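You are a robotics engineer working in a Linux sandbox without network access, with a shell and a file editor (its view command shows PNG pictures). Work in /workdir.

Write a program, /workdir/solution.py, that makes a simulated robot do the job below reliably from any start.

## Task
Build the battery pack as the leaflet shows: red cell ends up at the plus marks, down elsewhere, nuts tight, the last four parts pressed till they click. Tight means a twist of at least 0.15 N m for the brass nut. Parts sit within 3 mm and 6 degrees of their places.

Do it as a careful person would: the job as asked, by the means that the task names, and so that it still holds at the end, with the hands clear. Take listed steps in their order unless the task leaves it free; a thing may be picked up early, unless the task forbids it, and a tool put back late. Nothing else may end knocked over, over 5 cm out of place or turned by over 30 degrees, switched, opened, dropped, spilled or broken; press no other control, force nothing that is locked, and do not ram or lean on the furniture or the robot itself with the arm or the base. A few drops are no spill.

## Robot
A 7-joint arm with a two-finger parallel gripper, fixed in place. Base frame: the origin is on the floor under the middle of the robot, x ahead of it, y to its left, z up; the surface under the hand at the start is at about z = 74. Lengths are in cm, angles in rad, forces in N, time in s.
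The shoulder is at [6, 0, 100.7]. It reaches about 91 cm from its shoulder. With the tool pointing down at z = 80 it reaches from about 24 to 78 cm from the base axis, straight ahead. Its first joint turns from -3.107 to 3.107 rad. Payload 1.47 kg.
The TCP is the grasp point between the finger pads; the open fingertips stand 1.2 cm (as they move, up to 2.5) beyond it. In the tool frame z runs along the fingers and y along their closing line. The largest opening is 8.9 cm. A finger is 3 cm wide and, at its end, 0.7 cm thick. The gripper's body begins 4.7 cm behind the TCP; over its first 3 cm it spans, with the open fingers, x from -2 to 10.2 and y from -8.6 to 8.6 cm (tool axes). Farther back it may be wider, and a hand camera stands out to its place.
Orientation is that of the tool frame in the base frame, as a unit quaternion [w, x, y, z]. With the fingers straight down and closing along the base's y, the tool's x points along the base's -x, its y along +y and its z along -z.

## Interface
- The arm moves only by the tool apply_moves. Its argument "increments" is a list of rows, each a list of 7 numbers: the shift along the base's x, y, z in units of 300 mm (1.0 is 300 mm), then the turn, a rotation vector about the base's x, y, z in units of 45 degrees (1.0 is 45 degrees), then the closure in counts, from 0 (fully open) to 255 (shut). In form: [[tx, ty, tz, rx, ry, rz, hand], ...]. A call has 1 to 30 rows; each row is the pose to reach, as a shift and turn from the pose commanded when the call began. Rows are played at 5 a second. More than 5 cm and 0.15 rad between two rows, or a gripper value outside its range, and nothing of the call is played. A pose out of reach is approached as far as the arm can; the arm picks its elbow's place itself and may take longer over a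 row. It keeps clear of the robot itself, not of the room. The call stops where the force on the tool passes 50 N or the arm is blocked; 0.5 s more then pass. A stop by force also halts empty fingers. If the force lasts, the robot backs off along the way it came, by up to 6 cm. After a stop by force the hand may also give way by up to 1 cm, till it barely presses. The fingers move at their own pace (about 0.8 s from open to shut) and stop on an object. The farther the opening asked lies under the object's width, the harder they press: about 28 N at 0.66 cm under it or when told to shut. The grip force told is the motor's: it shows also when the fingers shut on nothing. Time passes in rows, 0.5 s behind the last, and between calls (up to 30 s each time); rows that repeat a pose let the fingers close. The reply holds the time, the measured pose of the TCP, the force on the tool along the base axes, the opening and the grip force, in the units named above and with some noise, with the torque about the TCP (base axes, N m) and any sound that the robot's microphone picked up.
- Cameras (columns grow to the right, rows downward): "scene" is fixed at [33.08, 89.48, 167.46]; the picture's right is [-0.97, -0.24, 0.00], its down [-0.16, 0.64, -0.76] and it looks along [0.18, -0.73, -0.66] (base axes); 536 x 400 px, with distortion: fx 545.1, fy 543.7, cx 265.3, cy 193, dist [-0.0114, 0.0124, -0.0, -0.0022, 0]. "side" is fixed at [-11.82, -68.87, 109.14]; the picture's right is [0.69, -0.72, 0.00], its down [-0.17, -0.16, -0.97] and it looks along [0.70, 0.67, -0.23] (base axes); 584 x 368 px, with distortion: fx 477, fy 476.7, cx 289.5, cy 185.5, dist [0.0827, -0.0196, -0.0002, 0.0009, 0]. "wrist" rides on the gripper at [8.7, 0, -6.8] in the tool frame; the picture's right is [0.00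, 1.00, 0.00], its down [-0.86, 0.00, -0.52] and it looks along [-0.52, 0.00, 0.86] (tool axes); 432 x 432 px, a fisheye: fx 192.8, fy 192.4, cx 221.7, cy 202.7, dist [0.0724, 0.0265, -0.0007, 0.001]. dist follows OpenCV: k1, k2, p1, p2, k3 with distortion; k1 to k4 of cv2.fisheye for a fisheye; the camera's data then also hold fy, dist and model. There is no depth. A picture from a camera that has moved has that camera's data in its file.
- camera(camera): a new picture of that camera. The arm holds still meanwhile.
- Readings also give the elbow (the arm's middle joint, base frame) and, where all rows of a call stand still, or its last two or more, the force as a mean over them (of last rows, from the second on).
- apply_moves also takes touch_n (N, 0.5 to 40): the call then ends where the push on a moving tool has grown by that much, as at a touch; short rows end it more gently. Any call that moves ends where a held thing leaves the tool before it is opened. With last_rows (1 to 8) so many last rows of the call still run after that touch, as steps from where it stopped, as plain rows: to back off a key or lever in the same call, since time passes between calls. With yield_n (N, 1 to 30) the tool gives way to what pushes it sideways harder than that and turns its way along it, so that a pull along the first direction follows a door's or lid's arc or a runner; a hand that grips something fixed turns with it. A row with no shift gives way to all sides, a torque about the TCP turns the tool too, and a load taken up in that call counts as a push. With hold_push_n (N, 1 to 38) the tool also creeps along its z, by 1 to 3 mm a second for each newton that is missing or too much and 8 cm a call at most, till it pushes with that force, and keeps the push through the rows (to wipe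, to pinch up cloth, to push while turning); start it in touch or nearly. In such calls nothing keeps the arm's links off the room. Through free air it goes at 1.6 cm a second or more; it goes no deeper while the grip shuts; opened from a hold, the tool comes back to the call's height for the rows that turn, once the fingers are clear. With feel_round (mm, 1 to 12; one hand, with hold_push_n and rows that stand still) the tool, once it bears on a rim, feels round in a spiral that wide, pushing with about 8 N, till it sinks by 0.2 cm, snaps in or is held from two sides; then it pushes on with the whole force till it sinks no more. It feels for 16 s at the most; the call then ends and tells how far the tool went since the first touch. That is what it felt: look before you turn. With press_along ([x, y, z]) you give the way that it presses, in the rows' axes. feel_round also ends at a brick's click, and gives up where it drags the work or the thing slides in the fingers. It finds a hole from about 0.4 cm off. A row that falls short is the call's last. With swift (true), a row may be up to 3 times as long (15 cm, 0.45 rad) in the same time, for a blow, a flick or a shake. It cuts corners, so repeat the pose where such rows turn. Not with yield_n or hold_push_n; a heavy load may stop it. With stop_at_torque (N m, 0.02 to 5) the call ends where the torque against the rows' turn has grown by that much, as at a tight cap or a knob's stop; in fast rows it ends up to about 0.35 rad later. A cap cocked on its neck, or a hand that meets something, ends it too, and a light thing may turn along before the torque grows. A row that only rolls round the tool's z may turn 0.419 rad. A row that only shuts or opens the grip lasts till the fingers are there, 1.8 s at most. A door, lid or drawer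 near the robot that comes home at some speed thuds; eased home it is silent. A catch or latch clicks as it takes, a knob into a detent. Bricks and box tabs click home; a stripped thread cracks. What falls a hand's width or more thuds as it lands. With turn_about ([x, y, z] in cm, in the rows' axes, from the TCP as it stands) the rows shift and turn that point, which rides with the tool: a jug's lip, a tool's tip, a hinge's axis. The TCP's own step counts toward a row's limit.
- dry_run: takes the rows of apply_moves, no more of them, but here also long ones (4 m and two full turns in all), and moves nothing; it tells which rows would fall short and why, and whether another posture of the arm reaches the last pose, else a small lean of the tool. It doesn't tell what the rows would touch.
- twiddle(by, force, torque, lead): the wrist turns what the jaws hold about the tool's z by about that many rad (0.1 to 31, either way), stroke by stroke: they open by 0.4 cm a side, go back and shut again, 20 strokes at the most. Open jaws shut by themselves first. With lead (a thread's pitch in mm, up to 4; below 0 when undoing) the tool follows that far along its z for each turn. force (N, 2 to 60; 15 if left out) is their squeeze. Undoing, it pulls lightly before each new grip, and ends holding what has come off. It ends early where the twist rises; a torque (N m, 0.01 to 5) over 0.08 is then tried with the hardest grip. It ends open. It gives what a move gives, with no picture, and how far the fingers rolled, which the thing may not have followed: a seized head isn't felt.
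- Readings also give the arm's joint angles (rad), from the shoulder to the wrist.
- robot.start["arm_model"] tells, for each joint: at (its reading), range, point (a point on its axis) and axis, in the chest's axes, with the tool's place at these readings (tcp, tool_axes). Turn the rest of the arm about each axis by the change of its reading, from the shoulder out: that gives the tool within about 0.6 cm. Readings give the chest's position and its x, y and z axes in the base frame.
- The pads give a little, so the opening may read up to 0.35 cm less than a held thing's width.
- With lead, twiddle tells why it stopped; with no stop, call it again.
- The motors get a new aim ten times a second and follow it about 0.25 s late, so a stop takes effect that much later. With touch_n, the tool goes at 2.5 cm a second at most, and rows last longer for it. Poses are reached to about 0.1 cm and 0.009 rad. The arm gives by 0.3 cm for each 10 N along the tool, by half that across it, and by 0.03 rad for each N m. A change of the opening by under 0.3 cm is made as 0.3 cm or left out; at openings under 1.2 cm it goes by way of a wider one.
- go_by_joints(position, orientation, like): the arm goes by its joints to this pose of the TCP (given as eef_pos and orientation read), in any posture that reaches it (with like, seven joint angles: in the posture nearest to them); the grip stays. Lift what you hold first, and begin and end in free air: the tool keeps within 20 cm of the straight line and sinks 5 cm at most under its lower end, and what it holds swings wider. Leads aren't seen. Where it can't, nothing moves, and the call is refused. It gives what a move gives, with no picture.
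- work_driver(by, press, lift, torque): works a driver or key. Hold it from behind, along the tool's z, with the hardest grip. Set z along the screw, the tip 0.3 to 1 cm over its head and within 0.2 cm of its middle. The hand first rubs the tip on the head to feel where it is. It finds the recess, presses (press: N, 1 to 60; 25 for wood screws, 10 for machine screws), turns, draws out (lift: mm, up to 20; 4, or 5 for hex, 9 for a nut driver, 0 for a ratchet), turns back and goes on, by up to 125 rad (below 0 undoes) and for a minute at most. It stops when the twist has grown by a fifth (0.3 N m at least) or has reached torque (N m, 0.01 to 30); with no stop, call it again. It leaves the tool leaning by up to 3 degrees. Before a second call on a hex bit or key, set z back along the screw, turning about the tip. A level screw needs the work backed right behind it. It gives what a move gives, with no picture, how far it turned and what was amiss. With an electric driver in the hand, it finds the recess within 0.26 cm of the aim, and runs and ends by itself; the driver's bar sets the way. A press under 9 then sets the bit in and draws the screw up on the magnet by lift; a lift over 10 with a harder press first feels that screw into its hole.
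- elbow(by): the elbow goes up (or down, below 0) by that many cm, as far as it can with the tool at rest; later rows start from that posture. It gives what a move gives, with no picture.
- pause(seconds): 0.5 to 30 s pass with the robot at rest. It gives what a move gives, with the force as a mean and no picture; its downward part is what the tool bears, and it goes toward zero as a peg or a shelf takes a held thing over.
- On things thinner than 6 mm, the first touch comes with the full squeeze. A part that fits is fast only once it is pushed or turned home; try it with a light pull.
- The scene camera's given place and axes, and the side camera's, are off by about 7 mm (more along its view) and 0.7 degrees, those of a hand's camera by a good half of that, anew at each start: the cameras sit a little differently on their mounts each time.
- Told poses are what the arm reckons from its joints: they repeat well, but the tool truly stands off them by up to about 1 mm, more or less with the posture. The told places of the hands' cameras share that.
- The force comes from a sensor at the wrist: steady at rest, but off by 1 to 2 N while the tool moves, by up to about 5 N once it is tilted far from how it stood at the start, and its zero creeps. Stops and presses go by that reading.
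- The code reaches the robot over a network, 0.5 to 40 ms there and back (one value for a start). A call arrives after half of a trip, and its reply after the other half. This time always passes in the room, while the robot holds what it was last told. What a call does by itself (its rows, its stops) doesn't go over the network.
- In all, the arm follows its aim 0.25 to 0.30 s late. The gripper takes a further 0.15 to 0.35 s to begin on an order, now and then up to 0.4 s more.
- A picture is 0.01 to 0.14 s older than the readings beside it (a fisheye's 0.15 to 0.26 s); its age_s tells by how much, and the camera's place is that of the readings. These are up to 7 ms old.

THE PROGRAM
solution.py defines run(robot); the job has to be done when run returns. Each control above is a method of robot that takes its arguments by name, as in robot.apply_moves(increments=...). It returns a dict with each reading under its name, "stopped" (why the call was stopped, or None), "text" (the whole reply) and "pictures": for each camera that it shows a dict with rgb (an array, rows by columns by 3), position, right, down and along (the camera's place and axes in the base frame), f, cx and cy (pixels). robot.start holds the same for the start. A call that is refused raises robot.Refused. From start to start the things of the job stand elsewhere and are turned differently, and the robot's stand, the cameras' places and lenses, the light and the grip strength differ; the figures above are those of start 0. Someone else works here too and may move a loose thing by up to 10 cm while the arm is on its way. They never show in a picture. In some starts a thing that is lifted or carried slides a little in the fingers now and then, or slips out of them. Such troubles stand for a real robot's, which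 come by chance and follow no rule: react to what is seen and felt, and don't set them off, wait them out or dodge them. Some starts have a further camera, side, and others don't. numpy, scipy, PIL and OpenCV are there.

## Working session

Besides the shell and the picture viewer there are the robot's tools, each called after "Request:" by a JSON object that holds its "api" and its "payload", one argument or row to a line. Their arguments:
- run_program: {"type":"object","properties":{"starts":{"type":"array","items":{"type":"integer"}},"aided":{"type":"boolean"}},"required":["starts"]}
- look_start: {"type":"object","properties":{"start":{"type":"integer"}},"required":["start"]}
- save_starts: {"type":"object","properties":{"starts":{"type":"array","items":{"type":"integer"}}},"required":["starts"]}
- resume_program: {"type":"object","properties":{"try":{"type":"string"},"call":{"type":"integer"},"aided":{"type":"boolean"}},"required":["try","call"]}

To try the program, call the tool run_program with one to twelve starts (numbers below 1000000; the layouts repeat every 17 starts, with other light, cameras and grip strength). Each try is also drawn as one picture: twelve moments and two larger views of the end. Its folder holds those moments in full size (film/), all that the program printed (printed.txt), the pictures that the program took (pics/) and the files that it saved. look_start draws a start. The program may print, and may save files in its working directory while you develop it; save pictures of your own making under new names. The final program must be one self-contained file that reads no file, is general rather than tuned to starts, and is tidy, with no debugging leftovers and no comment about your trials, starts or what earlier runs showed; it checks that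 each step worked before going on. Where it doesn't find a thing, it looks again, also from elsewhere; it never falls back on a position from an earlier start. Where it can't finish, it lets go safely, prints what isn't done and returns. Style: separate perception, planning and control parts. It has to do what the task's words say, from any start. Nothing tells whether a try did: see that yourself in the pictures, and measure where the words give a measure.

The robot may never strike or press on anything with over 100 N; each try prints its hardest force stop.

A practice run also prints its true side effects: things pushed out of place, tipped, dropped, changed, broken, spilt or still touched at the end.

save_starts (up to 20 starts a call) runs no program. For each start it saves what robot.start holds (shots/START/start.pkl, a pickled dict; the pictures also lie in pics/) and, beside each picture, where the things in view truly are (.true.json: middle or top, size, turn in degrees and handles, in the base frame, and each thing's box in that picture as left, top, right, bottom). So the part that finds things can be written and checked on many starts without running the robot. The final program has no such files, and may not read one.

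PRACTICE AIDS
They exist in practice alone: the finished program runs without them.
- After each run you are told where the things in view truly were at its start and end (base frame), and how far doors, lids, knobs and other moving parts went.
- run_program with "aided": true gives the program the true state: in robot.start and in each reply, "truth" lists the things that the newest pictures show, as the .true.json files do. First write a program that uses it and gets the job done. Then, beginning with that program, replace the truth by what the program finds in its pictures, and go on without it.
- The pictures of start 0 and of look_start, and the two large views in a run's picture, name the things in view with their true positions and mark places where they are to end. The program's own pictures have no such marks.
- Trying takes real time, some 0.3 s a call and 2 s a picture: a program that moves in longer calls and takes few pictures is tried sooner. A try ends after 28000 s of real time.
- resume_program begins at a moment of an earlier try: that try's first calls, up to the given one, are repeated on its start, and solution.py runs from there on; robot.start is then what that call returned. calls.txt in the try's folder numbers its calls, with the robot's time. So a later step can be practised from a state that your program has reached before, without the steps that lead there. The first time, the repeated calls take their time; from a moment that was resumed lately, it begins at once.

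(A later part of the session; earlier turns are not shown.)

View /tmp/m0.png

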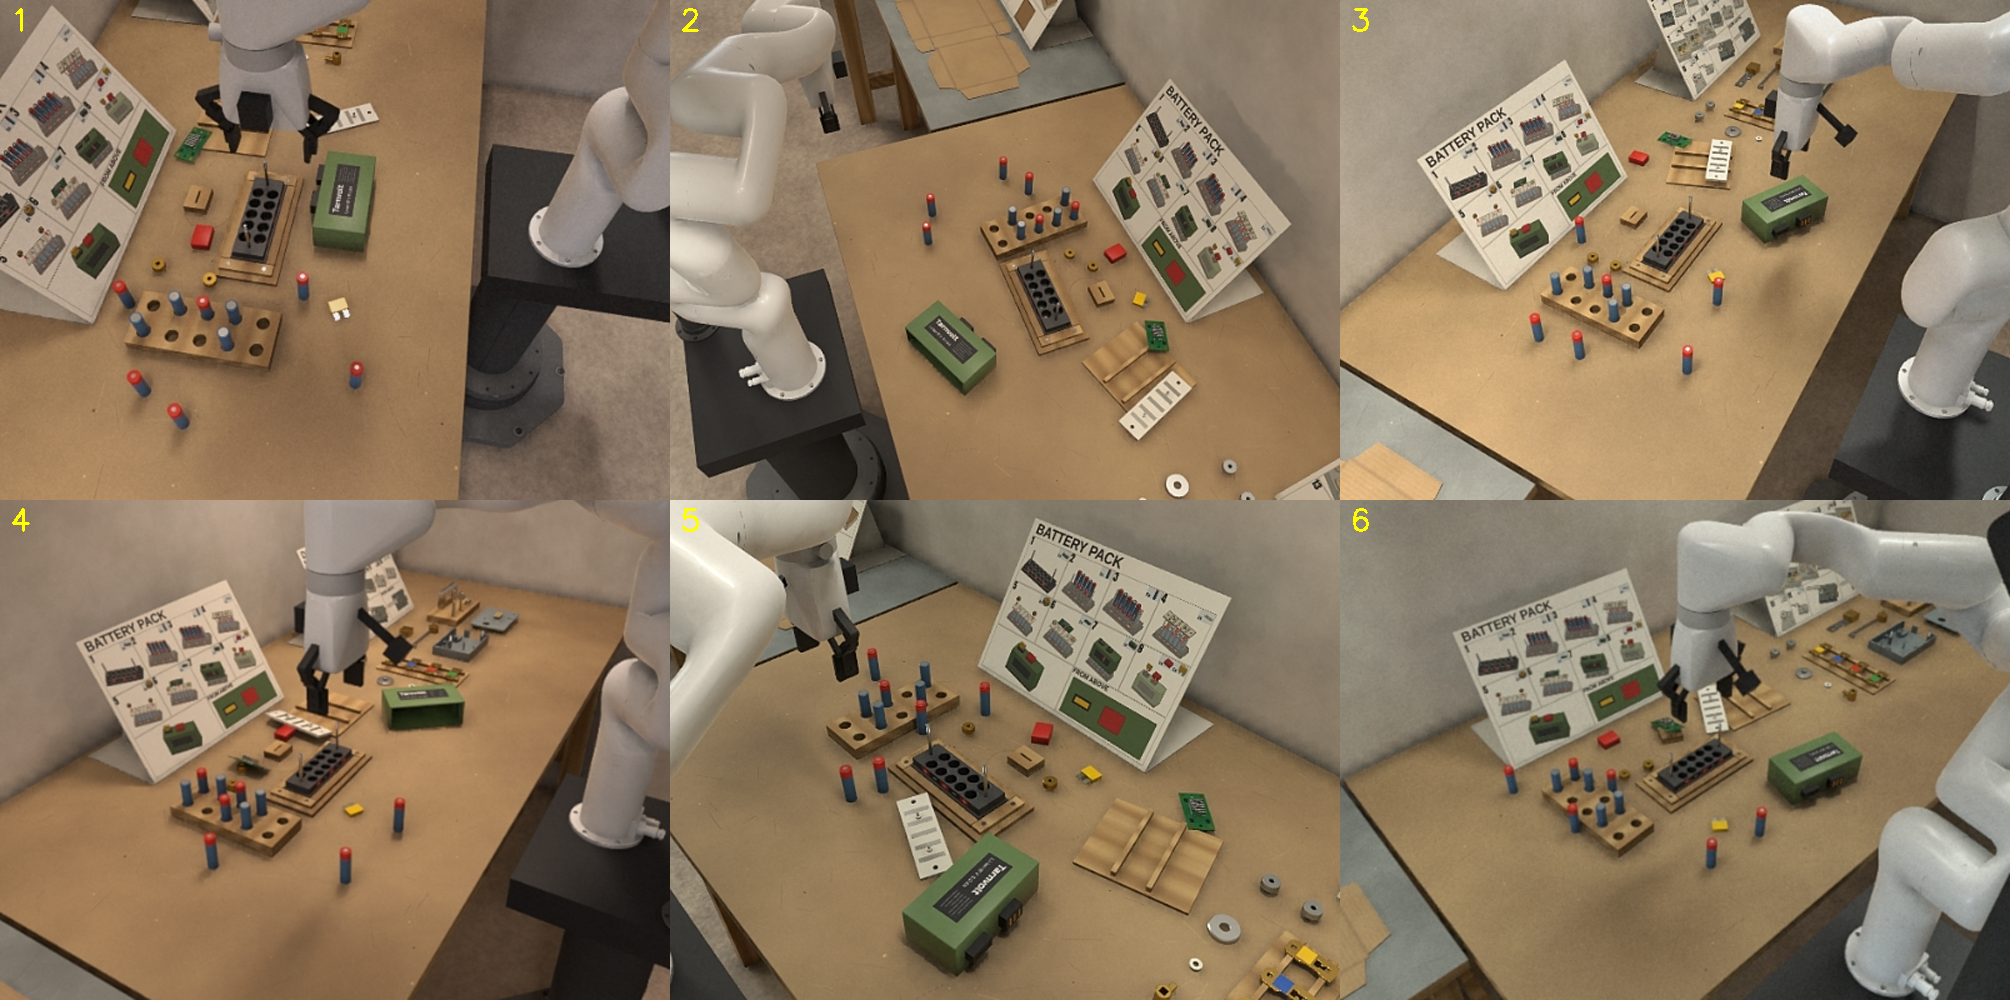

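View /tmp/m1.png

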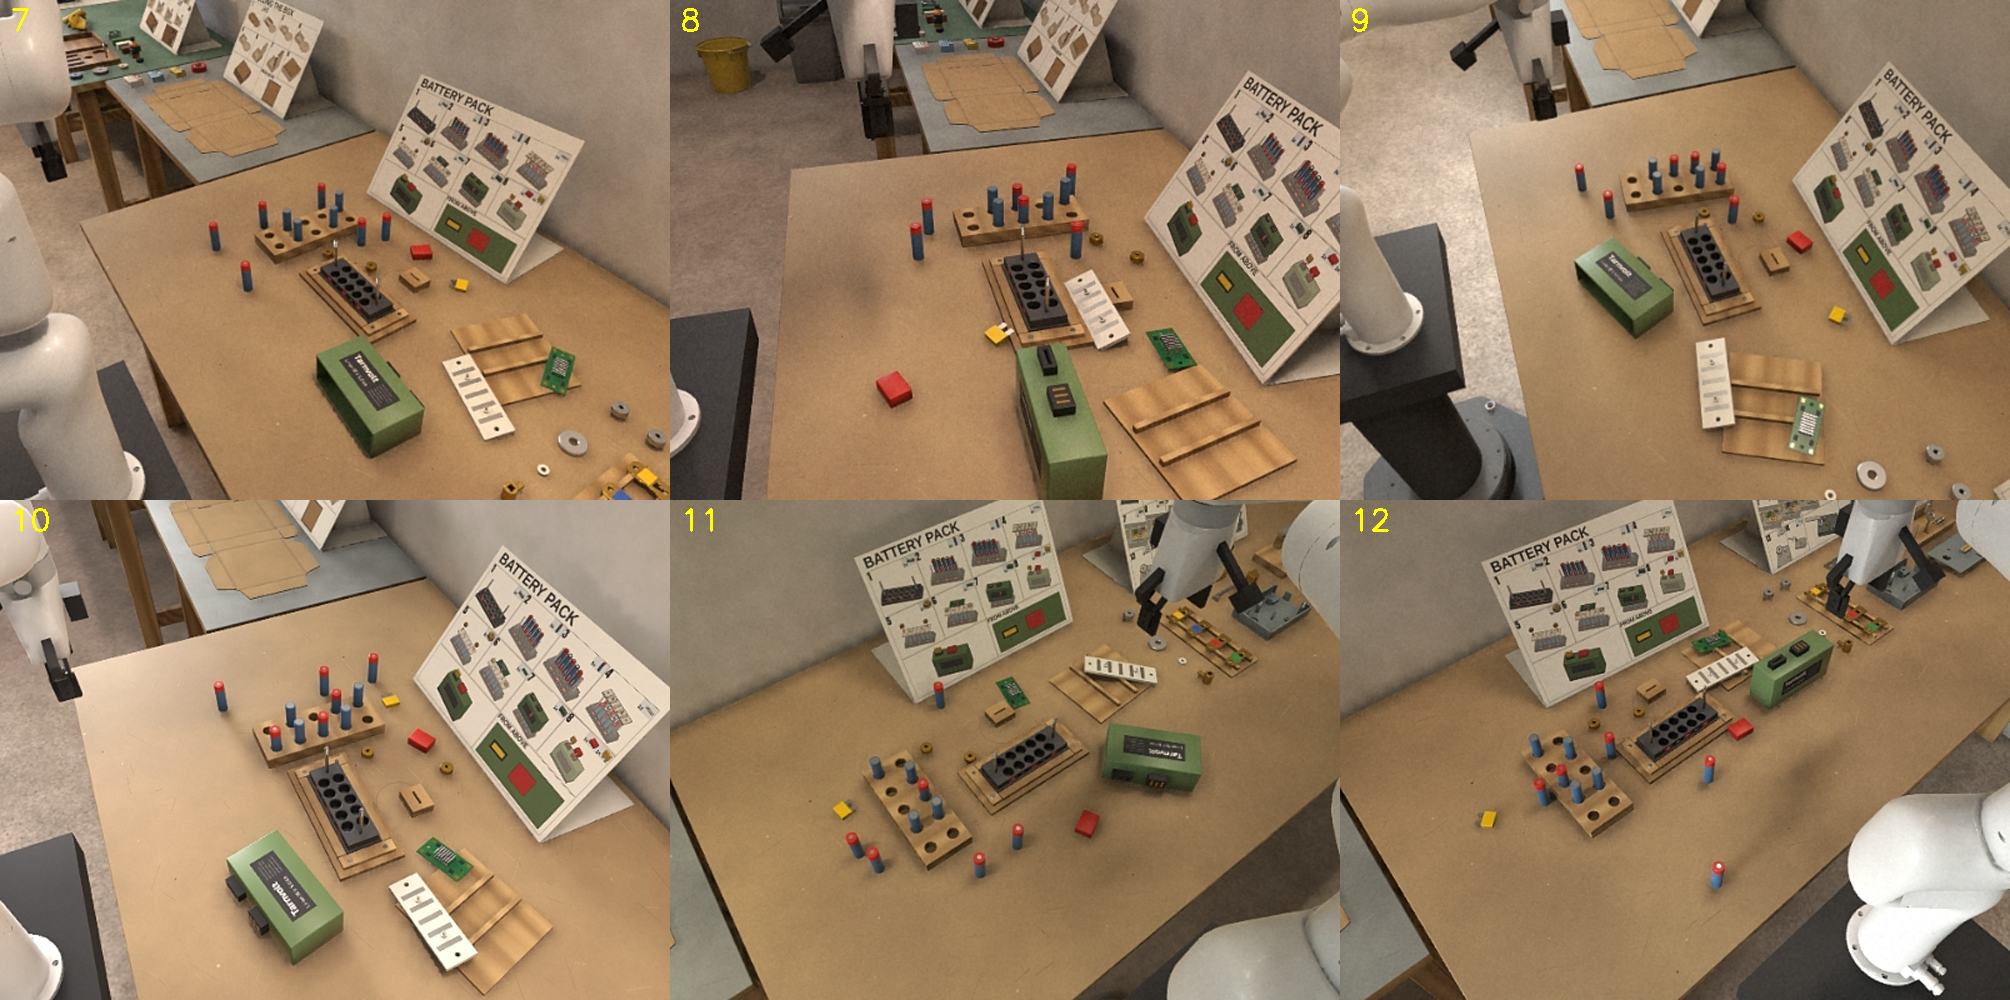

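View /tmp/m2.png

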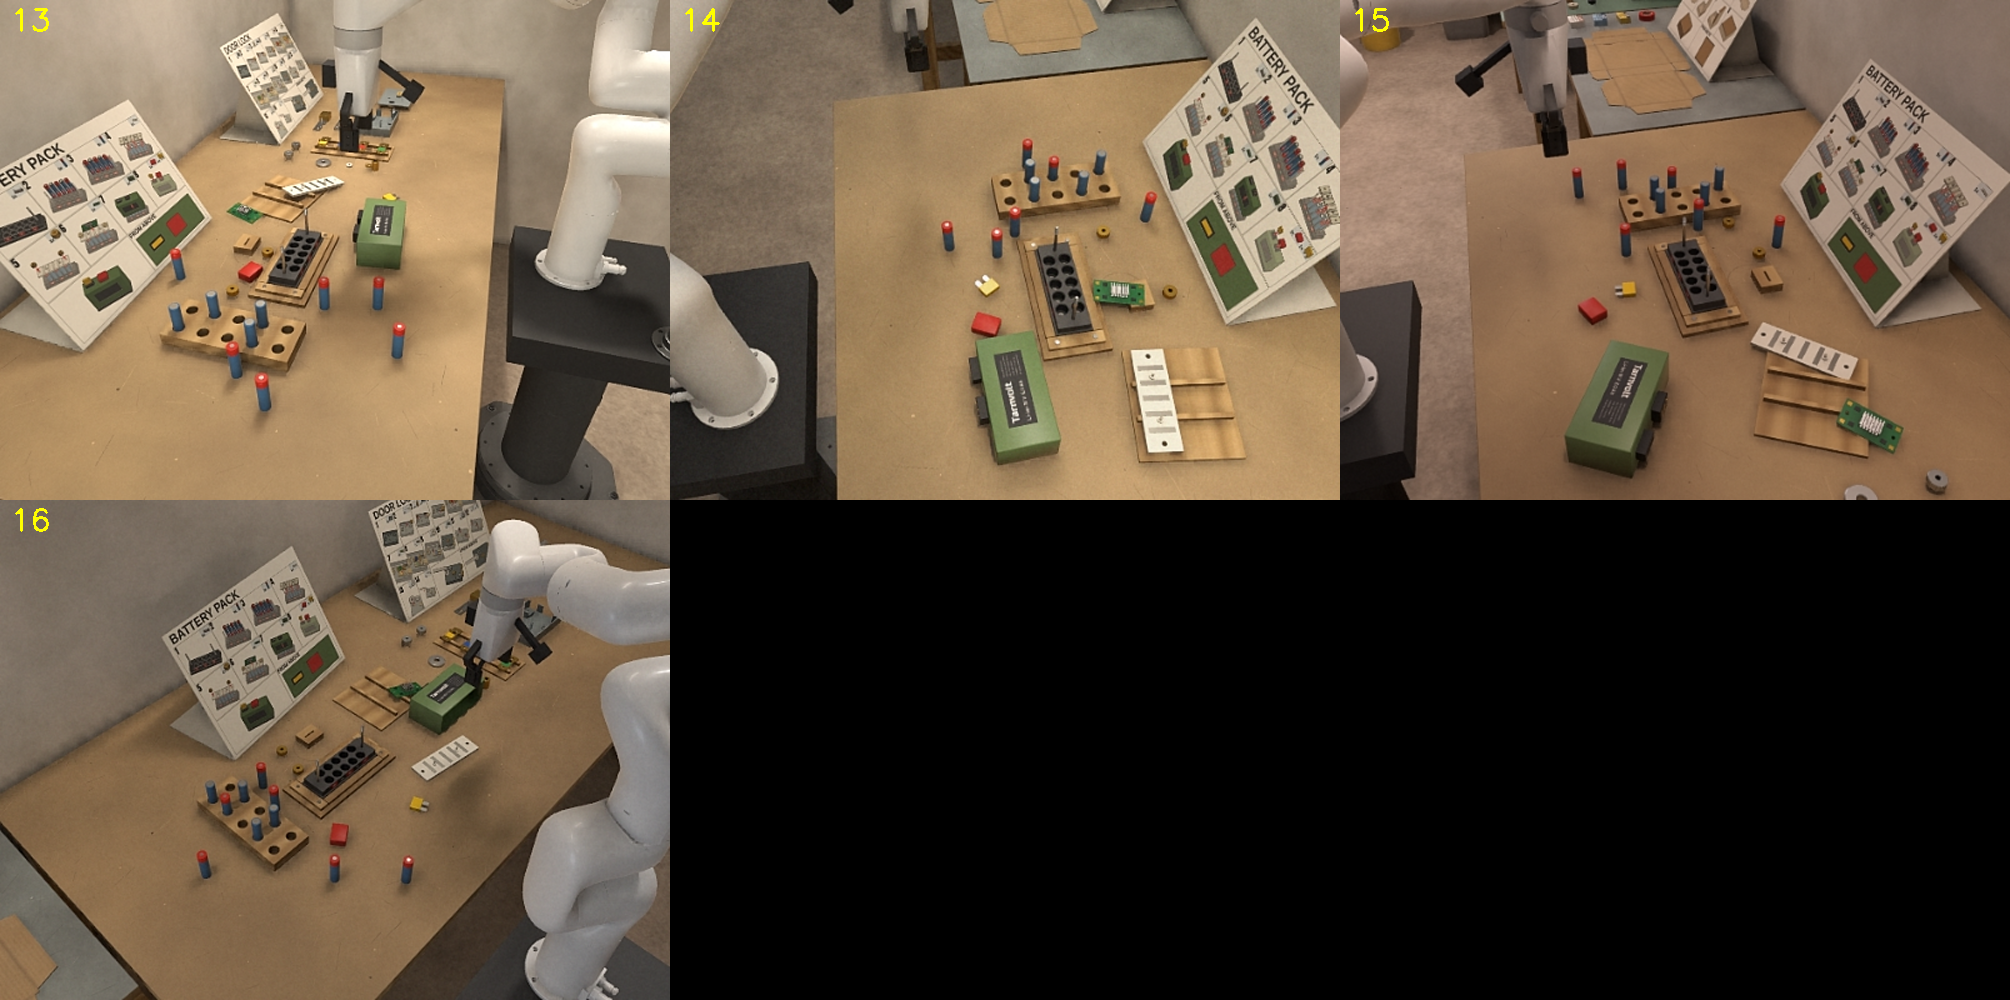

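```bash
cd /workdir; python3 -c "
import json,glob,pickle,numpy as np
from scipy.spatial.transform import Rotation as Ro
np.set_printoptions(precision=3,suppress=True,linewidth=200)
names=set()
for s in range(17):
    d=pickle.load(open(f'shots/{s}/start.pkl','rb'))
    q=d['orientation'];R=Ro.from_quat(q[1:]+q[:1]).as_matrix()
    w=d['pictures']['wrist']
    sc=d['pictures']['scene']
    print(s,R.T@(w['position']-d['eef_pos']),R.T@w['along'],w['f'],w['cx'],w['cy'],w['rgb'].shape[0],'J',d['joint angles'][0],d['joint angles'][6],'tx',R[:2,0],'| scene',sc['position'],sc['f'])
    for f in glob.glob(f'shots/{s}/pics/*.true.json'):
        for t in json.load(open(f))['things']: names.add((t['name'],tuple(t['size']),tuple(t.keys())))
for n in names: print(n)
"
```

```text
0 [ 8.62   0.047 -6.76 ] [-0.517 -0.     0.856] 192.8 221.7 202.7 432 J -0.653 2.525 tx [-1.    -0.002] | scene [ 33.08  89.48 167.46] 545.1
1 [ 8.643  0.03  -6.713] [-0.517  0.001  0.856] 192.8 221.7 202.7 432 J -1.265 1.857 tx [-1.  0.] | scene [ 68.76 -30.6  160.12] 482.3
2 [ 8.59  0.05 -6.75] [-0.517 -0.     0.856] 192.8 221.7 202.7 432 J 1.087 -2.063 tx [-1.  0.] | scene [ 23.92 -67.89 196.89] 545.1
3 [ 8.62  0.05 -6.73] [-0.518 -0.001  0.855] 192.8 221.7 202.7 432 J -0.801 2.656 tx [-1.  0.] | scene [ 11.53  79.96 175.52] 545.1
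4 [ 8.64  0.02 -6.76] [-0.518 -0.001  0.856] 192.8 221.7 202.7 432 J 0.716 -2.395 tx [-1.  0.] | scene [ -1.91 105.86 151.2 ] 545.1
5 [ 8.6   0.03 -6.74] [-0.517  0.001  0.856] 192.8 221.7 202.7 432 J 1.635 -2.365 tx [-1.  0.] | scene [  9.62 -64.42 148.43] 544.2
6 [ 8.63   0.044 -6.73 ] [-0.518 -0.001  0.856] 192.8 221.7 202.7 432 J 1.466 -2.517 tx [-1.    -0.002] | scene [-16.89  64.41 170.65] 545.1
7 [ 8.6   0.05 -6.73] [-0.517  0.     0.856] 192.8 221.7 202.7 432 J 1.269 -1.812 tx [-1.  0.] | scene [  9.14 -52.66 147.76] 463.1
8 [ 8.61  0.06 -6.73] [-0.516 -0.     0.857] 192.8 221.7 202.7 432 J 1.178 -2.457 tx [-1.  0.] | scene [ 35.69 -62.42 135.22] 529.7
9 [ 8.66  0.03 -6.76] [-0.518  0.001  0.856] 192.8 221.7 202.7 432 J 1.213 -2.494 tx [-1.  0.] | scene [ 32.29 -69.77 161.23] 485.2
10 [ 8.643  0.041 -6.753] [-0.517  0.     0.856] 192.8 221.7 202.7 432 J 1.011 -2.138 tx [-1.    -0.004] | scene [ 31.92 -46.92 157.77] 493.4
11 [ 8.63  0.05 -6.78] [-0.518  0.001  0.855] 192.8 221.7 202.7 432 J -0.457 2.621 tx [-1.  0.] | scene [ 12.53  31.38 161.54] 443.8
12 [ 8.63  0.02 -6.72] [-0.517  0.001  0.856] 192.8 221.7 202.7 432 J -0.707 2.539 tx [-1.  0.] | scene [  3.81  44.21 162.43] 462.4
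13 [ 8.62   0.036 -6.75 ] [-0.517 -0.     0.856] 192.8 221.7 202.7 432 J 1.606 -2.47 tx [-1.  0.] | scene [ 26.34  88.96 138.17] 417.7
14 [ 8.63  0.04 -6.73] [-0.517  0.001  0.856] 192.8 221.7 202.7 432 J 0.819 -2.316 tx [-1.  0.] | scene [ 39.03 -44.24 161.5 ] 490.8
15 [ 8.636  0.048 -6.727] [-0.517 -0.002  0.856] 192.8 221.7 202.7 432 J 1.536 -2.351 tx [-1.    -0.004] | scene [ 36.38 -67.68 146.97] 509.4
16 [ 8.636  0.037 -6.767] [-0.518 -0.     0.856] 192.8 221.7 202.7 432 J -0.564 2.51 tx [-1.    -0.002] | scene [ -2.07  62.8  180.62] 545.1
('battery cell', (1.8, 1.8, 6.5), ('name', 'centre', 'size', 'yaw', 'tilt', 'foot_top_z', 'box'))
('contact plate', (15.4, 4.9, 1.7), ('name', 'centre', 'size', 'yaw', 'tilt', 'foot_top_z', 'box'))
('battery cell', (1.8, 1.8, 6.5), ('name', 'centre', 'size', 'yaw', 'tilt', 'foot_top_z'))
('blade fuse', (2.9, 0.9, 3.4), ('name', 'centre', 'size', 'yaw', 'tilt', 'foot_top_z', 'box'))
('blade fuse', (2.9, 0.9, 3.4), ('name', 'centre', 'size', 'yaw', 'tilt', 'foot_top_z'))
('pack case', (16.7, 6.0, 10.1), ('name', 'centre', 'size', 'yaw', 'tilt', 'foot_top_z', 'box'))
('brass nut', (2.2, 2.2, 1.5), ('name', 'centre', 'size', 'yaw', 'tilt', 'foot_top_z', 'box'))
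('brass nut', (2.2, 2.2, 1.5), ('name', 'centre', 'size', 'yaw', 'tilt', 'foot_top_z'))
('circuit board', (8.2, 4.0, 1.3), ('name', 'centre', 'size', 'yaw', 'tilt', 'foot_top_z', 'box'))
('circuit board', (8.2, 4.0, 1.3), ('name', 'centre', 'size', 'yaw', 'tilt', 'foot_top_z'))
```

```bash
mkdir -p /workdir/dev && cd /workdir && cat > dev/base.py <<'EOF'
import numpy as np, cv2, pickle, time
from scipy.spatial.transform import Rotation as Ro
np.set_printoptions(precision=3,suppress=True,linewidth=200)
def quat2R(q): return Ro.from_quat([q[1],q[2],q[3],q[0]]).as_matrix()
def R2quat(R):
    q=Ro.from_matrix(R).as_quat(); return [float(q[3]),float(q[0]),float(q[1]),float(q[2])]
def rot(v): return Ro.from_rotvec(v).as_matrix()
def down(yaw):
    c,s=np.cos(yaw),np.sin(yaw)
    return np.array([[c,s,0],[s,-c,0],[0,0,-1.]])
class Arm:
    def __init__(s,robot):
        s.r=robot; s.take(robot.start); s.hand=0
    def take(s,o):
        s.o=o; s.p=np.array(o['eef_pos'],float); s.R=quat2R(o['orientation']); return o
    def move(s,p=None,R=None,hand=None,step=3.0,ang=0.13,hold=0,**kw):
        p=s.p if p is None else np.array(p,float); R=s.R if R is None else R
        if hand is not None: s.hand=hand
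        while True:
            d=p-s.p; w=Ro.from_matrix(R@s.R.T).as_rotvec()
            n=max(1,int(np.ceil(max(np.linalg.norm(d)/step,np.linalg.norm(w)/ang))))
            m=min(n,30-hold)
            rows=[[*map(float,d*(i/n)/30),*map(float,w*(i/n)/(np.pi/4)),s.hand] for i in range(1,m+1)]
            rows+= [rows[-1]]*hold
            o=s.take(s.r.apply_moves(increments=rows,**kw))
            if m==n or o['stopped']: return o
    def joints(s,p,R,like=None):
        kw={} if like is None else {'like':list(map(float,like))}
        return s.take(s.r.go_by_joints(position=list(map(float,p)),orientation=R2quat(R),**kw))
EOF
cat > dev/e1.py <<'EOF'
def run(robot):
    a=Arm(robot); log=[]
    def snap(tag):
        o=robot.camera(camera='wrist'); log.append((tag,a.p.copy(),a.R.copy(),o)); return o
    o=a.move([45,-15,100]); print(o.keys()); print(o['text']); print(o['pictures'].keys())
    o=snap('a'); print(o.keys()); print(o['text'])
    o=robot.dry_run(increments=[[1,0,0,0,0,0,0],[2,0,0,0,0,0,0]]); print(o)
    o=a.joints([55,0,100],down(0),like=[0,0,0,1.5,0,1.5,0]); print(o['text']); snap('b')
    o=a.move([58,0,90]); print(o['text']); snap('c')
    o=a.move([55,0,100],down(np.pi/2)); print(o['text']); snap('d')
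    o=a.move([60,0,92],down(np.pi*0.95)); print(o['text']); snap('e')
    o=a.move([55,0,88],down(np.pi*0.95)); print(o['text']); snap('f')
    o=a.move([70,0,100],down(np.pi*0.95)); snap('g')
    o=a.move([80,0,103],rot([0,-0.4,0])@down(np.pi*0.95)); print(o['text']); snap('h')
    for h in [50,100,150,200,230,255]:
        o=a.move(hand=h); print(h,o['gripper_width'],o['grasp_force'],o['time_s'],o['eef_pos']); 
    snap('i')
    print(dir(robot))
    pickle.dump(log,open('log.pkl','wb'))
EOF
cat dev/base.py dev/e1.py > solution.py
```

```text
(no output)
```

Request:
{"api": "run_program", "payload": {
  "starts": [0],
  "aided": true
}}

```text
start 0: the program ran to its end; ended at 24 s after 24 calls; force stops 0; side effects: none; picture: runs/002_start0/film.png
truly, at the start (base frame, cm): battery cell middle [45.0, 12.5, 77.2], turned 169.0 degrees; battery cell middle [61.7, 12.3, 77.8], turned 90.0 degrees; battery cell middle [72.6, 8.0, 77.2], turned 136.0 degrees; battery cell middle [61.7, 16.7, 77.8], turned 90.0 degrees; battery cell middle [70.5, 16.7, 77.8], turned 90.0 degrees; battery cell middle [80.8, 14.2, 77.2], turned -18.0 degrees; battery cell middle [74.9, 16.7, 77.8], turned 90.0 degrees; battery cell middle [57.3, 12.3, 77.8], turned 90.0 degrees; battery cell middle [70.5, 12.3, 77.8], turned 90.0 degrees; battery cell middle [55.6, 23.7, 77.2], turned -17.0 degrees; contact plate middle [48.2, -31.1, 74.8], turned 111.0 degrees; brass nut middle [82.6, 7.7, 74.7], turned -63.0 degrees; brass nut middle [80.5, -2.8, 74.7], turned 158.0 degrees; circuit board middle [86.9, -32.0, 75.9], turned 121.0 degrees; pack case middle [45.9, -4.3, 77.0], turned -174.0 degrees; blade fuse middle [49.8, 11.7, 74.4], turned -70.0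 degrees
truly, at the end (base frame, cm): battery cell middle [45.0, 12.5, 77.2], turned 169.0 degrees; battery cell middle [61.7, 12.3, 77.8], turned 90.0 degrees; battery cell middle [72.6, 8.0, 77.2], turned 136.0 degrees; battery cell middle [61.7, 16.7, 77.8], turned 90.0 degrees; battery cell middle [70.5, 16.7, 77.8], turned 90.0 degrees; battery cell middle [80.8, 14.2, 77.2], turned -18.0 degrees; battery cell middle [74.9, 16.7, 77.8], turned 90.0 degrees; battery cell middle [57.3, 12.3, 77.8], turned 90.0 degrees; battery cell middle [70.5, 12.3, 77.8], turned 90.0 degrees; battery cell middle [55.6, 23.7, 77.2], turned -17.0 degrees; contact plate middle [48.2, -31.1, 74.8], turned 111.0 degrees; brass nut middle [82.6, 7.7, 74.7], turned -63.0 degrees; brass nut middle [80.5, -2.8, 74.7], turned 158.0 degrees; circuit board middle [86.9, -32.0, 75.9], turned 121.0 degrees; pack case middle [45.9, -4.3, 77.0], turned -174.0 degrees; blade fuse middle [49.8, 11.7, 74.4], turned -70.0 degrees
 1.0, 0.0], [0.0, 0.0, 1.0]]
time_s: 9.8
eef_pos: [54.89, 0.0, 99.99]
orientation: [0.0, 0.706, 0.708, 0.0]
contact_force: [0.1, 0.5, 0.1]
ft_torque: [-0.08, 0.02, 0.02]
gripper_width: 8.87
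grasp_force: 0.1
joint angles: [-0.312, 0.047, 0.319, 1.894, -0.016, 1.204, -1.562]
elbow: [12.5, -0.4, 129.71]
joints allow a turn about the tool's z of: [4.538, -1.396]
chest position: [0.0, 0.01, 100.7]
chest axes: [[1.0, 0.0, 0.0], [0.0, 1.0, 0.0], [0.0, 0.0, 1.0]]
time_s: 12.6
eef_pos: [60.06, -0.01, 92.03]
orientation: [0.001, 0.076, 0.997, 0.002]
contact_force: [0.3, -0.1, 0.2]
ft_torque: [0.01, 0.04, 0.01]
gripper_width: 8.87
grasp_force: 0.1
joint angles: [-0.361, 0.295, 0.4, 1.829, -0.127, 1.04, -2.902]
elbow: [18.98, -2.69, 127.29]
joints allow a turn about the tool's z of: [6.109, -0.175]
chest position: [0.0, 0.01, 100.7]
chest axes: [[1.0, 0.0, 0.0], [0.0, 1.0, 0.0], [0.0, 0.0, 1.0]]
time_s: 13.8
eef_pos: [54.94, -0.05, 87.94]
orientation: [0.002, 0.083, 0.997, -0.002]
contact_force: [-0.3, -0.3, -0.2]
ft_torque: [0.04, -0.03, -0.01]
gripper_width: 8.87
grasp_force: 0.0
joint angles: [-0.386, 0.182, 0.401, 2.101, -0.098, 0.873, -2.904]
elbow: [16.1, -1.9, 128.6]
joints allow a turn about the tool's z of: [6.109, -0.175]
chest position: [0.0, 0.01, 100.7]
chest axes: [[1.0, 0.0, 0.0], [0.0, 1.0, 0.0], [0.0, 0.0, 1.0]]
time_s: 17.0
eef_pos: [80.0, -0.08, 103.03]
orientation: [0.196, 0.076, 0.978, 0.015]
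contact_force: [0.1, 0.0, 0.1]
ft_torque: [-0.01, 0.01, 0.0]
gripper_width: 8.87
grasp_force: 0.0
joint angles: [-0.208, 0.703, 0.365, 1.033, -0.283, 1.049, -2.866]
elbow: [28.62, -2.92, 119.9]
joints allow a turn about the tool's z of: [6.283, -0.175]
chest position: [0.0, 0.01, 100.7]
chest axes: [[1.0, 0.0, 0.0], [0.0, 1.0, 0.0], [0.0, 0.0, 1.0]]
50 7.21 0.0 18.4 [80.0, -0.08, 103.02]
100 5.41 0.1 19.5 [80.0, -0.08, 103.02]
150 3.67 0.1 20.9 [80.0, -0.08, 103.02]
200 1.89 0.0 22.0 [80.0, -0.08, 103.02]
230 0.8 0.1 23.1 [80.0, -0.08, 103.02]
255 0.0 22.7 24.3 [80.0, -0.08, 103.02]
['Refused', '__class__', '__copy__', '__deepcopy__', '__delattr__', '__dict__', '__dir__', '__doc__', '__eq__', '__firstlineno__', '__format__', '__ge__', '__getattr__', '__getattribute__', '__getstate__', '__gt__', '__hash__', '__init__', '__init_subclass__', '__le__', '__lt__', '__module__', '__ne__', '__new__', '__reduce__', '__reduce_ex__', '__repr__', '__setattr__', '__sizeof__', '__static_attributes__', '__str__', '__subclasshook__', '__weakref__', '_answer', '_n', 'start']
```

```bash
cd /workdir; ls -R runs/002_start0; head -50 runs/002_start0/printed.txt; cat runs/002_start0/calls.txt | cut -c1-200 | head
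```

```text
runs/002_start0:
calls.txt
film
film.png
log.pkl
pics
printed.txt
solution.py

runs/002_start0/film:
00_0s.png
01_0s.png
02_5s.png
03_5s.png
04_13s.png
05_13s.png
06_18s.png
07_18s.png
08_24s.png
09_24s.png
10_24s.png
11_24s.png

runs/002_start0/pics:
000_scene.json
000_scene.png
000_side.json
000_side.png
000_wrist.json
000_wrist.png
002_wrist.json
002_wrist.png
006_wrist.json
006_wrist.png
008_wrist.json
008_wrist.png
010_wrist.json
010_wrist.png
013_wrist.json
013_wrist.png
015_wrist.json
015_wrist.png
017_wrist.json
017_wrist.png
019_wrist.json
019_wrist.png
028_wrist.json
028_wrist.png
dict_keys(['stopped', 'text', 'time_s', 'eef_pos', 'orientation', 'contact_force', 'ft_torque', 'gripper_width', 'grasp_force', 'joint angles', 'elbow', "joints allow a turn about the tool's z of", 'chest position', 'chest axes', 'truth', 'pictures'])
time_s: 1.6
eef_pos: [44.97, -15.0, 100.0]
orientation: [0.0, -0.001, 1.0, -0.001]
contact_force: [-0.1, 0.0, -0.2]
ft_torque: [0.0, -0.03, 0.0]
gripper_width: 8.87
grasp_force: 0.0
joint angles: [-0.555, -0.195, 0.175, 2.152, 0.035, 1.183, 2.744]
elbow: [5.89, 1.09, 130.41]
joints allow a turn about the tool's z of: [0.349, -5.934]
chest position: [0.0, 0.01, 100.7]
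chest axes: [[1.0, 0.0, 0.0], [0.0, 1.0, 0.0], [0.0, 0.0, 1.0]]
dict_keys([])
dict_keys(['stopped', 'text', 'taken', 'truth', 'pictures'])
taken
{'stopped': None, 'text': 'would fall short: row 1, 2 (row 1: the arm is stretched; short by 2.8 cm and 0.0 rad; no clear posture reaches the last pose from here)', 'would fall short': 'row 1, 2 (row 1: the arm is stretched; short by 2.8 cm and 0.0 rad; no clear posture reaches the last pose from here)', 'truth': [{'name': 'battery cell', 'centre': [45.0, 12.5, 77.2], 'size': [1.8, 1.8, 6.5], 'yaw': 169.0, 'tilt': 0, 'foot_top_z': [74.0, 80.5]}, {'name': 'battery cell', 'centre': [61.7, 12.3, 77.8], 'size': [1.8, 1.8, 6.5], 'yaw': 90.0, 'tilt': 180, 'foot_top_z': [74.6, 81.1]}, {'name': 'battery cell', 'centre': [72.6, 8.0, 77.2], 'size': [1.8, 1.8, 6.5], 'yaw': 136.0, 'tilt': 0, 'foot_top_z': [74.0, 80.5]}, {'name': 'battery cell', 'centre': [61.7, 16.7, 77.8], 'size': [1.8, 1.8, 6.5], 'yaw': 90.0, 'tilt': 180, 'foot_top_z': [74.6, 81.1]}, {'name': 'battery cell', 'centre': [70.5, 16.7, 77.8], 'size': [1.8, 1.8, 6.5], 'yaw': 90.0, 'tilt': 0, 'foot_top_z': [74.6, 81.1]}, {'name': 'battery cell', 'centre': [80.8, 14.2, 77.2], 'size': [1.8, 1.8, 6.5], 'yaw': -18.0, 'tilt': 0, 'foot_top_z': [74.0, 80.5]}, {'name': 'battery cell', 'centre': [74.9, 16.7, 77.8], 'size': [1.8, 1.8, 6.5], 'yaw': 90.0, 'tilt': 180, 'foot_top_z': [74.6, 81.1]}, {'name': 'battery cell', 'centre': [57.3, 12.3, 77.8], 'size': [1.8, 1.8, 6.5], 'yaw': 90.0, 'tilt': 0, 'foot_top_z': [74.6, 81.1]}, {'name': 'battery cell', 'centre': [70.5, 12.3, 77.8], 'size': [1.8, 1.8, 6.5], 'yaw': 90.0, 'tilt': 180, 'foot_top_z': [74.6, 81.1]}, {'name': 'battery cell', 'centre': [55.6, 23.7, 77.2], 'size': [1.8, 1.8, 6.5], 'yaw': -17.0, 'tilt': 0, 'foot_top_z': [74.0, 80.5]},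 {'name': 'contact plate', 'centre': [48.2, -31.1, 74.8], 'size': [15.4, 4.9, 1.7], 'yaw': 111.0, 'tilt': 0, 'foot_top_z': [74.0, 75.7]}, {'name': 'brass nut', 'centre': [82.6, 7.7, 74.7], 'size': [2.2, 2.2, 1.5], 'yaw': -63.0, 'tilt': 0, 'foot_top_z': [74.0, 75.5]}, {'name': 'brass nut', 'centre': [80.5, -2.8, 74.7], 'size': [2.2, 2.2, 1.5], 'yaw': 158.0, 'tilt': 0, 'foot_top_z': [74.0, 75.5]}, {'name': 'circuit board', 'centre': [86.9, -32.0, 75.9], 'size': [8.2, 4.0, 1.3], 'yaw': 121.0, 'tilt': 21, 'foot_top_z': [74.0, 77.8]}, {'name': 'pack case', 'centre': [45.9, -4.3, 77.0], 'size': [16.7, 6.0, 10.1], 'yaw': -174.0, 'tilt': 90, 'foot_top_z': [74.0, 80.0]}, {'name': 'blade fuse', 'centre': [49.8, 11.7, 74.4], 'size': [2.9, 0.9, 3.4], 'yaw': -70.0, 'tilt': 90, 'foot_top_z': [74.0, 74.9]}], 'pictures': {}}
time_s: 5.3
eef_pos: [55.01, 0.04, 99.99]
orientation: [-0.001, 1.0, 0.0, 0.0]
contact_force: [0.1, -0.1, -0.3]
ft_torque: [0.03, 0.01, 0.01]
gripper_width: 8.87
grasp_force: 0.1
joint angles: [-0.239, 0.051, 0.244, 1.888, -0.01, 1.204, 0.009]
elbow: [12.69, -0.3, 129.7]
chest position: [0.0, 0.01, 100.7]
chest axes: [[1.0, 0.0, 0.0], [0.0, 1.0, 0.0], [0.0, 0.0, 1.0]]
time_s: 6.7
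eef_pos: [58.07, -0.03, 90.08]
orientation: [-0.001, 1.0, -0.001, 0.0]
contact_force: [0.7, 0.2, 0.3]
ft_torque: [-0.04, 0.07, 0.0]
gripper_width: 8.87
grasp_force: 0.1
joint angles: [-0.218, 0.241, 0.232, 1.944, -0.065, 0.965, 0.045]
elbow: [17.89, -1.39, 127.9]
joints allow a turn about the tool's z of: [3.142, -3.665]
chest position: [0.0, 0.01, 100.7]
chest axes: [[1.0, 0.0, 0.0], [0.0, 1.0, 0.0], [0.0, 0.0, 1.0]]
time_s: 9.8
eef_pos: [54.89, 0.0, 99.99]
orientation: [0.0, 0.706, 0.708, 0.0]
contact_force: [0.1, 0.5, 0.1]
ft_torque: [-0.08, 0.02, 0.02]
gripper_width: 8.87
grasp_force: 0.1
joint angles: [-0.312, 0.047, 0.319, 1.894, -0.016, 1.204, -1.562]
elbow: [12.5, -0.4, 129.71]
joints allow a turn about the tool's z of: [4.538, -1.396]
1 1.6 s apply_moves
2 1.6 s camera
3 1.6 s dry_run
4 5.3 s go_by_joints
5 5.3 s camera
6 6.7 s apply_moves
7 6.7 s camera
8 9.8 s apply_moves
9 9.8 s camera
10 12.6 s apply_moves
```

```bash
cd /workdir; cat > dev/mont.py <<'EOF'
import sys,cv2,numpy as np
def mont(ims,cols,scale=1.5,labels=None,out='/tmp/m.png'):
    o=[]
    for i,im in enumerate(ims):
        im=cv2.resize(im,None,fx=scale,fy=scale,interpolation=cv2.INTER_CUBIC)
        if o and im.shape!=o[0].shape: im=cv2.resize(im,o[0].shape[1::-1])
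        if labels: cv2.putText(im,str(labels[i]),(5,18),0,0.6,(0,255,255),2)
        o.append(im)
    while len(o)%cols: o.append(o[0]*0)
    cv2.imwrite(out,np.vstack([np.hstack(o[i:i+cols]) for i in range(0,len(o),cols)]))
if __name__=='__main__':
    cols=int(sys.argv[1]); sc=float(sys.argv[2]); fs=sys.argv[3:]
    mont([cv2.imread(f) for f in fs],cols,sc,[f.split('/')[-1][:-4] for f in fs])
EOF
python3 dev/mont.py 3 1.5 runs/002_start0/pics/{006,010,013,015,019,028}_wrist.png
```

```text
(no output)
```

View /tmp/m.png

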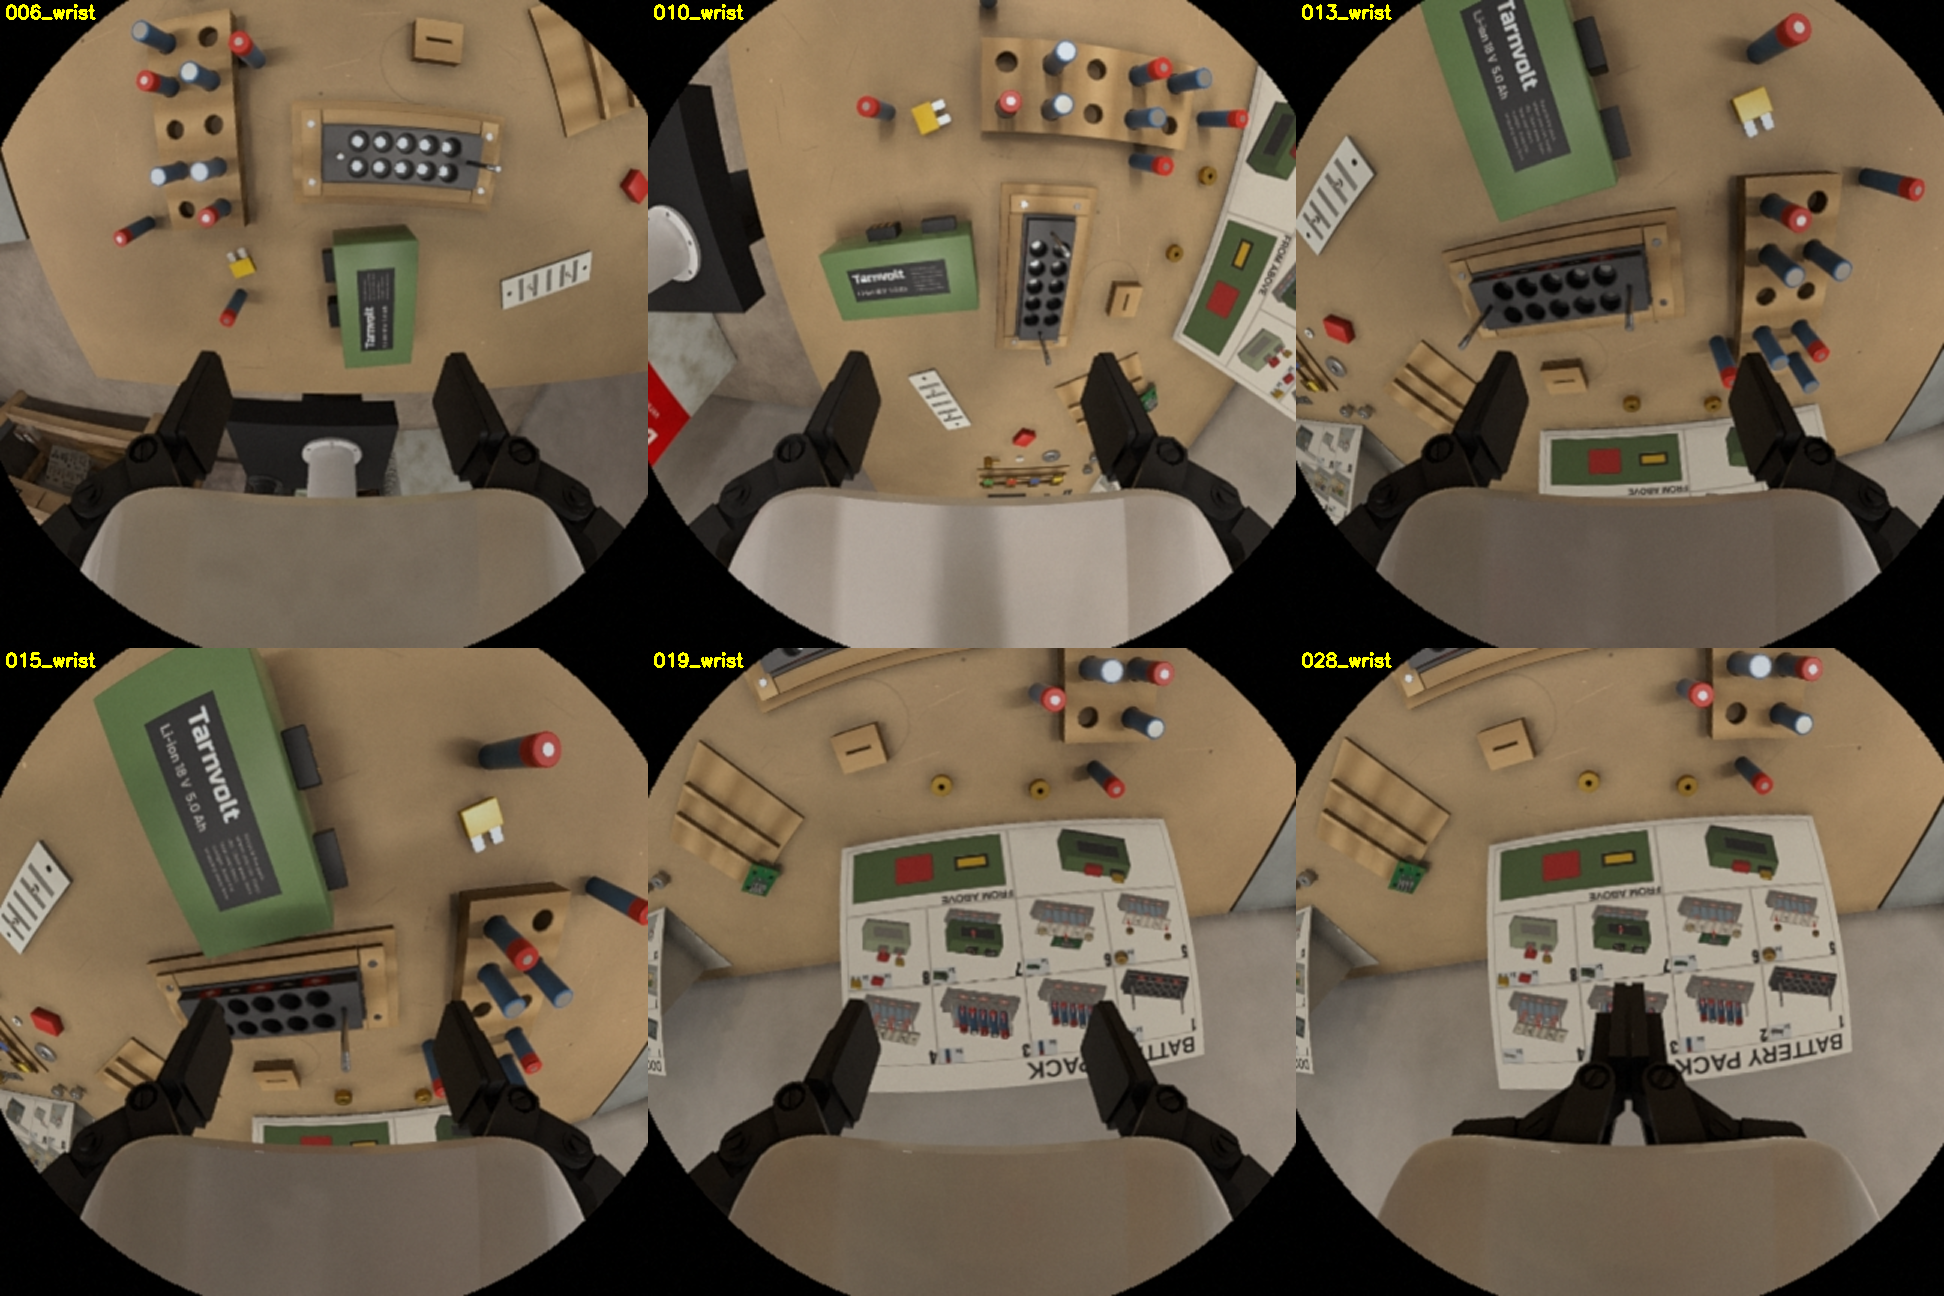

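```bash
cd /workdir; cat > dev/cam.py <<'EOF'
class Cam:
    def __init__(s,d):
        s.p=np.array(d['position'],float); s.R=np.array([d['right'],d['down'],d['along']],float).T
        u,_,v=np.linalg.svd(s.R); s.R=u@v
        s.K=np.array([[d['f'],0,d['cx']],[0,d.get('fy',d['f']),d['cy']],[0,0,1.]]); s.D=np.array(d['dist'],float); s.fish=d['model']=='fisheye'
        s.rgb=d.get('rgb')
    def proj(s,P):
        P=np.asarray(P,float); Q=(P-s.p)@s.R
        if s.fish:
            r=np.hypot(Q[...,0],Q[...,1])+1e-12; t=np.arctan2(r,Q[...,2]); t2=t*t
            k=t*(1+t2*(s.D[0]+t2*(s.D[1]+t2*(s.D[2]+t2*s.D[3]))))/r
            x,y=Q[...,0]*k,Q[...,1]*k
        else:
            a,b=Q[...,0]/Q[...,2],Q[...,1]/Q[...,2]; r2=a*a+b*b; D=s.D; k=1+r2*(D[0]+r2*(D[1]+r2*D[4]))
            x=a*k+2*D[2]*a*b+D[3]*(r2+2*a*a); y=b*k+D[2]*(r2+2*b*b)+2*D[3]*a*b
        return np.stack([x*s.K[0,0]+s.K[0,2],y*s.K[1,1]+s.K[1,2]],-1)
    def ray(s,uv):
        uv=np.asarray(uv,float).reshape(-1,2)
        if s.fish:
            x=(uv[:,0]-s.K[0,2])/s.K[0,0]; y=(uv[:,1]-s.K[1,2])/s.K[1,1]; r=np.hypot(x,y)+1e-12
            T=np.linspace(0,1.7,2000); t2=T*T; t=np.interp(r,T*(1+t2*(s.D[0]+t2*(s.D[1]+t2*(s.D[2]+t2*s.D[3])))),T)
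            d=np.stack([np.sin(t)*x/r,np.sin(t)*y/r,np.cos(t)],-1)
        else:
            n=cv2.undistortPoints(uv[:,None],s.K,s.D)[:,0]; d=np.c_[n,np.ones(len(n))]; d/=np.linalg.norm(d,axis=1)[:,None]
        return d@s.R.T
    def onz(s,uv,z):
        d=s.ray(uv); return s.p+d*((z-s.p[2])/d[:,2:3])
def tri(obs):
    A=np.zeros((3,3));b=np.zeros(3)
    for c,uv in obs:
        d=c.ray(uv)[0]; M=np.eye(3)-np.outer(d,d); A+=M; b+=M@c.p
    return np.linalg.solve(A,b)
EOF
cat dev/base.py dev/cam.py > dev/lib.py; cd dev; python3 -c "
from lib import *
d=pickle.load(open('../shots/0/start.pkl','rb'))['pictures']
a,b=Cam(d['scene']),Cam(d['side'])
f=lambda u:(np.array(u)+.5)/3-.5
for u,v in [((305,228),(1388,327)),((508,512),(1268,678)),((260,853),(893,590)),((743,500),(1047,620))]:
    print(tri([(a,f(u)),(b,f(v))]))
print(a.onz(f((810,392)),75))
"
```

```text
[101.871 -17.834 100.758]
[ 87.081 -17.259  74.327]
[89.612 24.455 73.724]
[ 63.549 -13.405  83.089]
[[ 64.813 -41.901  75.   ]]
```

```bash
cd /workdir; cat > dev/e2.py <<'EOF'
def run(robot):
    a=Arm(robot); log=[]
    def snap(tag):
        a.take(robot.pause(seconds=0.5))
        o=robot.camera(camera='wrist'); log.append((tag,a.o,o['pictures']['wrist'])); return o
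    a.joints([55,0,100],down(0),like=[0,0,0,1.5,0,1.5,0])
    B0=np.array([89.6,24.5,74.]);u=np.array([87.1,-17.3,74])-B0;v=np.array([14.8,-0.8,26.4]);n=np.cross(u,v);n/=np.linalg.norm(n)
    R=rot([0,0,-0.06])@rot([0,-1.05,0])@down(0)
    a.move([70,15,105],R)
    for fv,fus in [(0.75,[.125,.375,.625,.875]),(0.45,[.875,.625,.375,.125]),(0.3,[.25,.75])]:
        for fu in fus:
            c=B0+fu*u+fv*v+n*(11 if fv>.4 else 14)
            o=a.move(c-R@np.array([8.6,0,-6.75]),R); print(o['eef_pos'],o['stopped']); snap('leaf')
    a.move([65,0,100],down(0))
    # calibration views round the holder
    C=np.array([63.5,-6.5,76])
    for yaw,tilt,d in [(0,0,14),(0,.5,16),(1.2,-0.3,16),(2.4,0.3,18),(2.9,0,24),(1.2,0.4,24),(-1.2,0,14),(-2.4,-.3,18),(-2.9,.4,16),(-1.2,0.4,24)]:
        R=down(yaw)@rot([0,tilt,0]); look=R@np.array([-.3,0,.95])
        c=C-look*(d+9)
        o=a.move(c-R@np.array([8.6,0,-6.75]),R); print(o['eef_pos'],o['stopped']); snap('cal')
    pickle.dump(log,open('log.pkl','wb'))
EOF
cat dev/base.py dev/e2.py > solution.py
```

```text
(no output)
```

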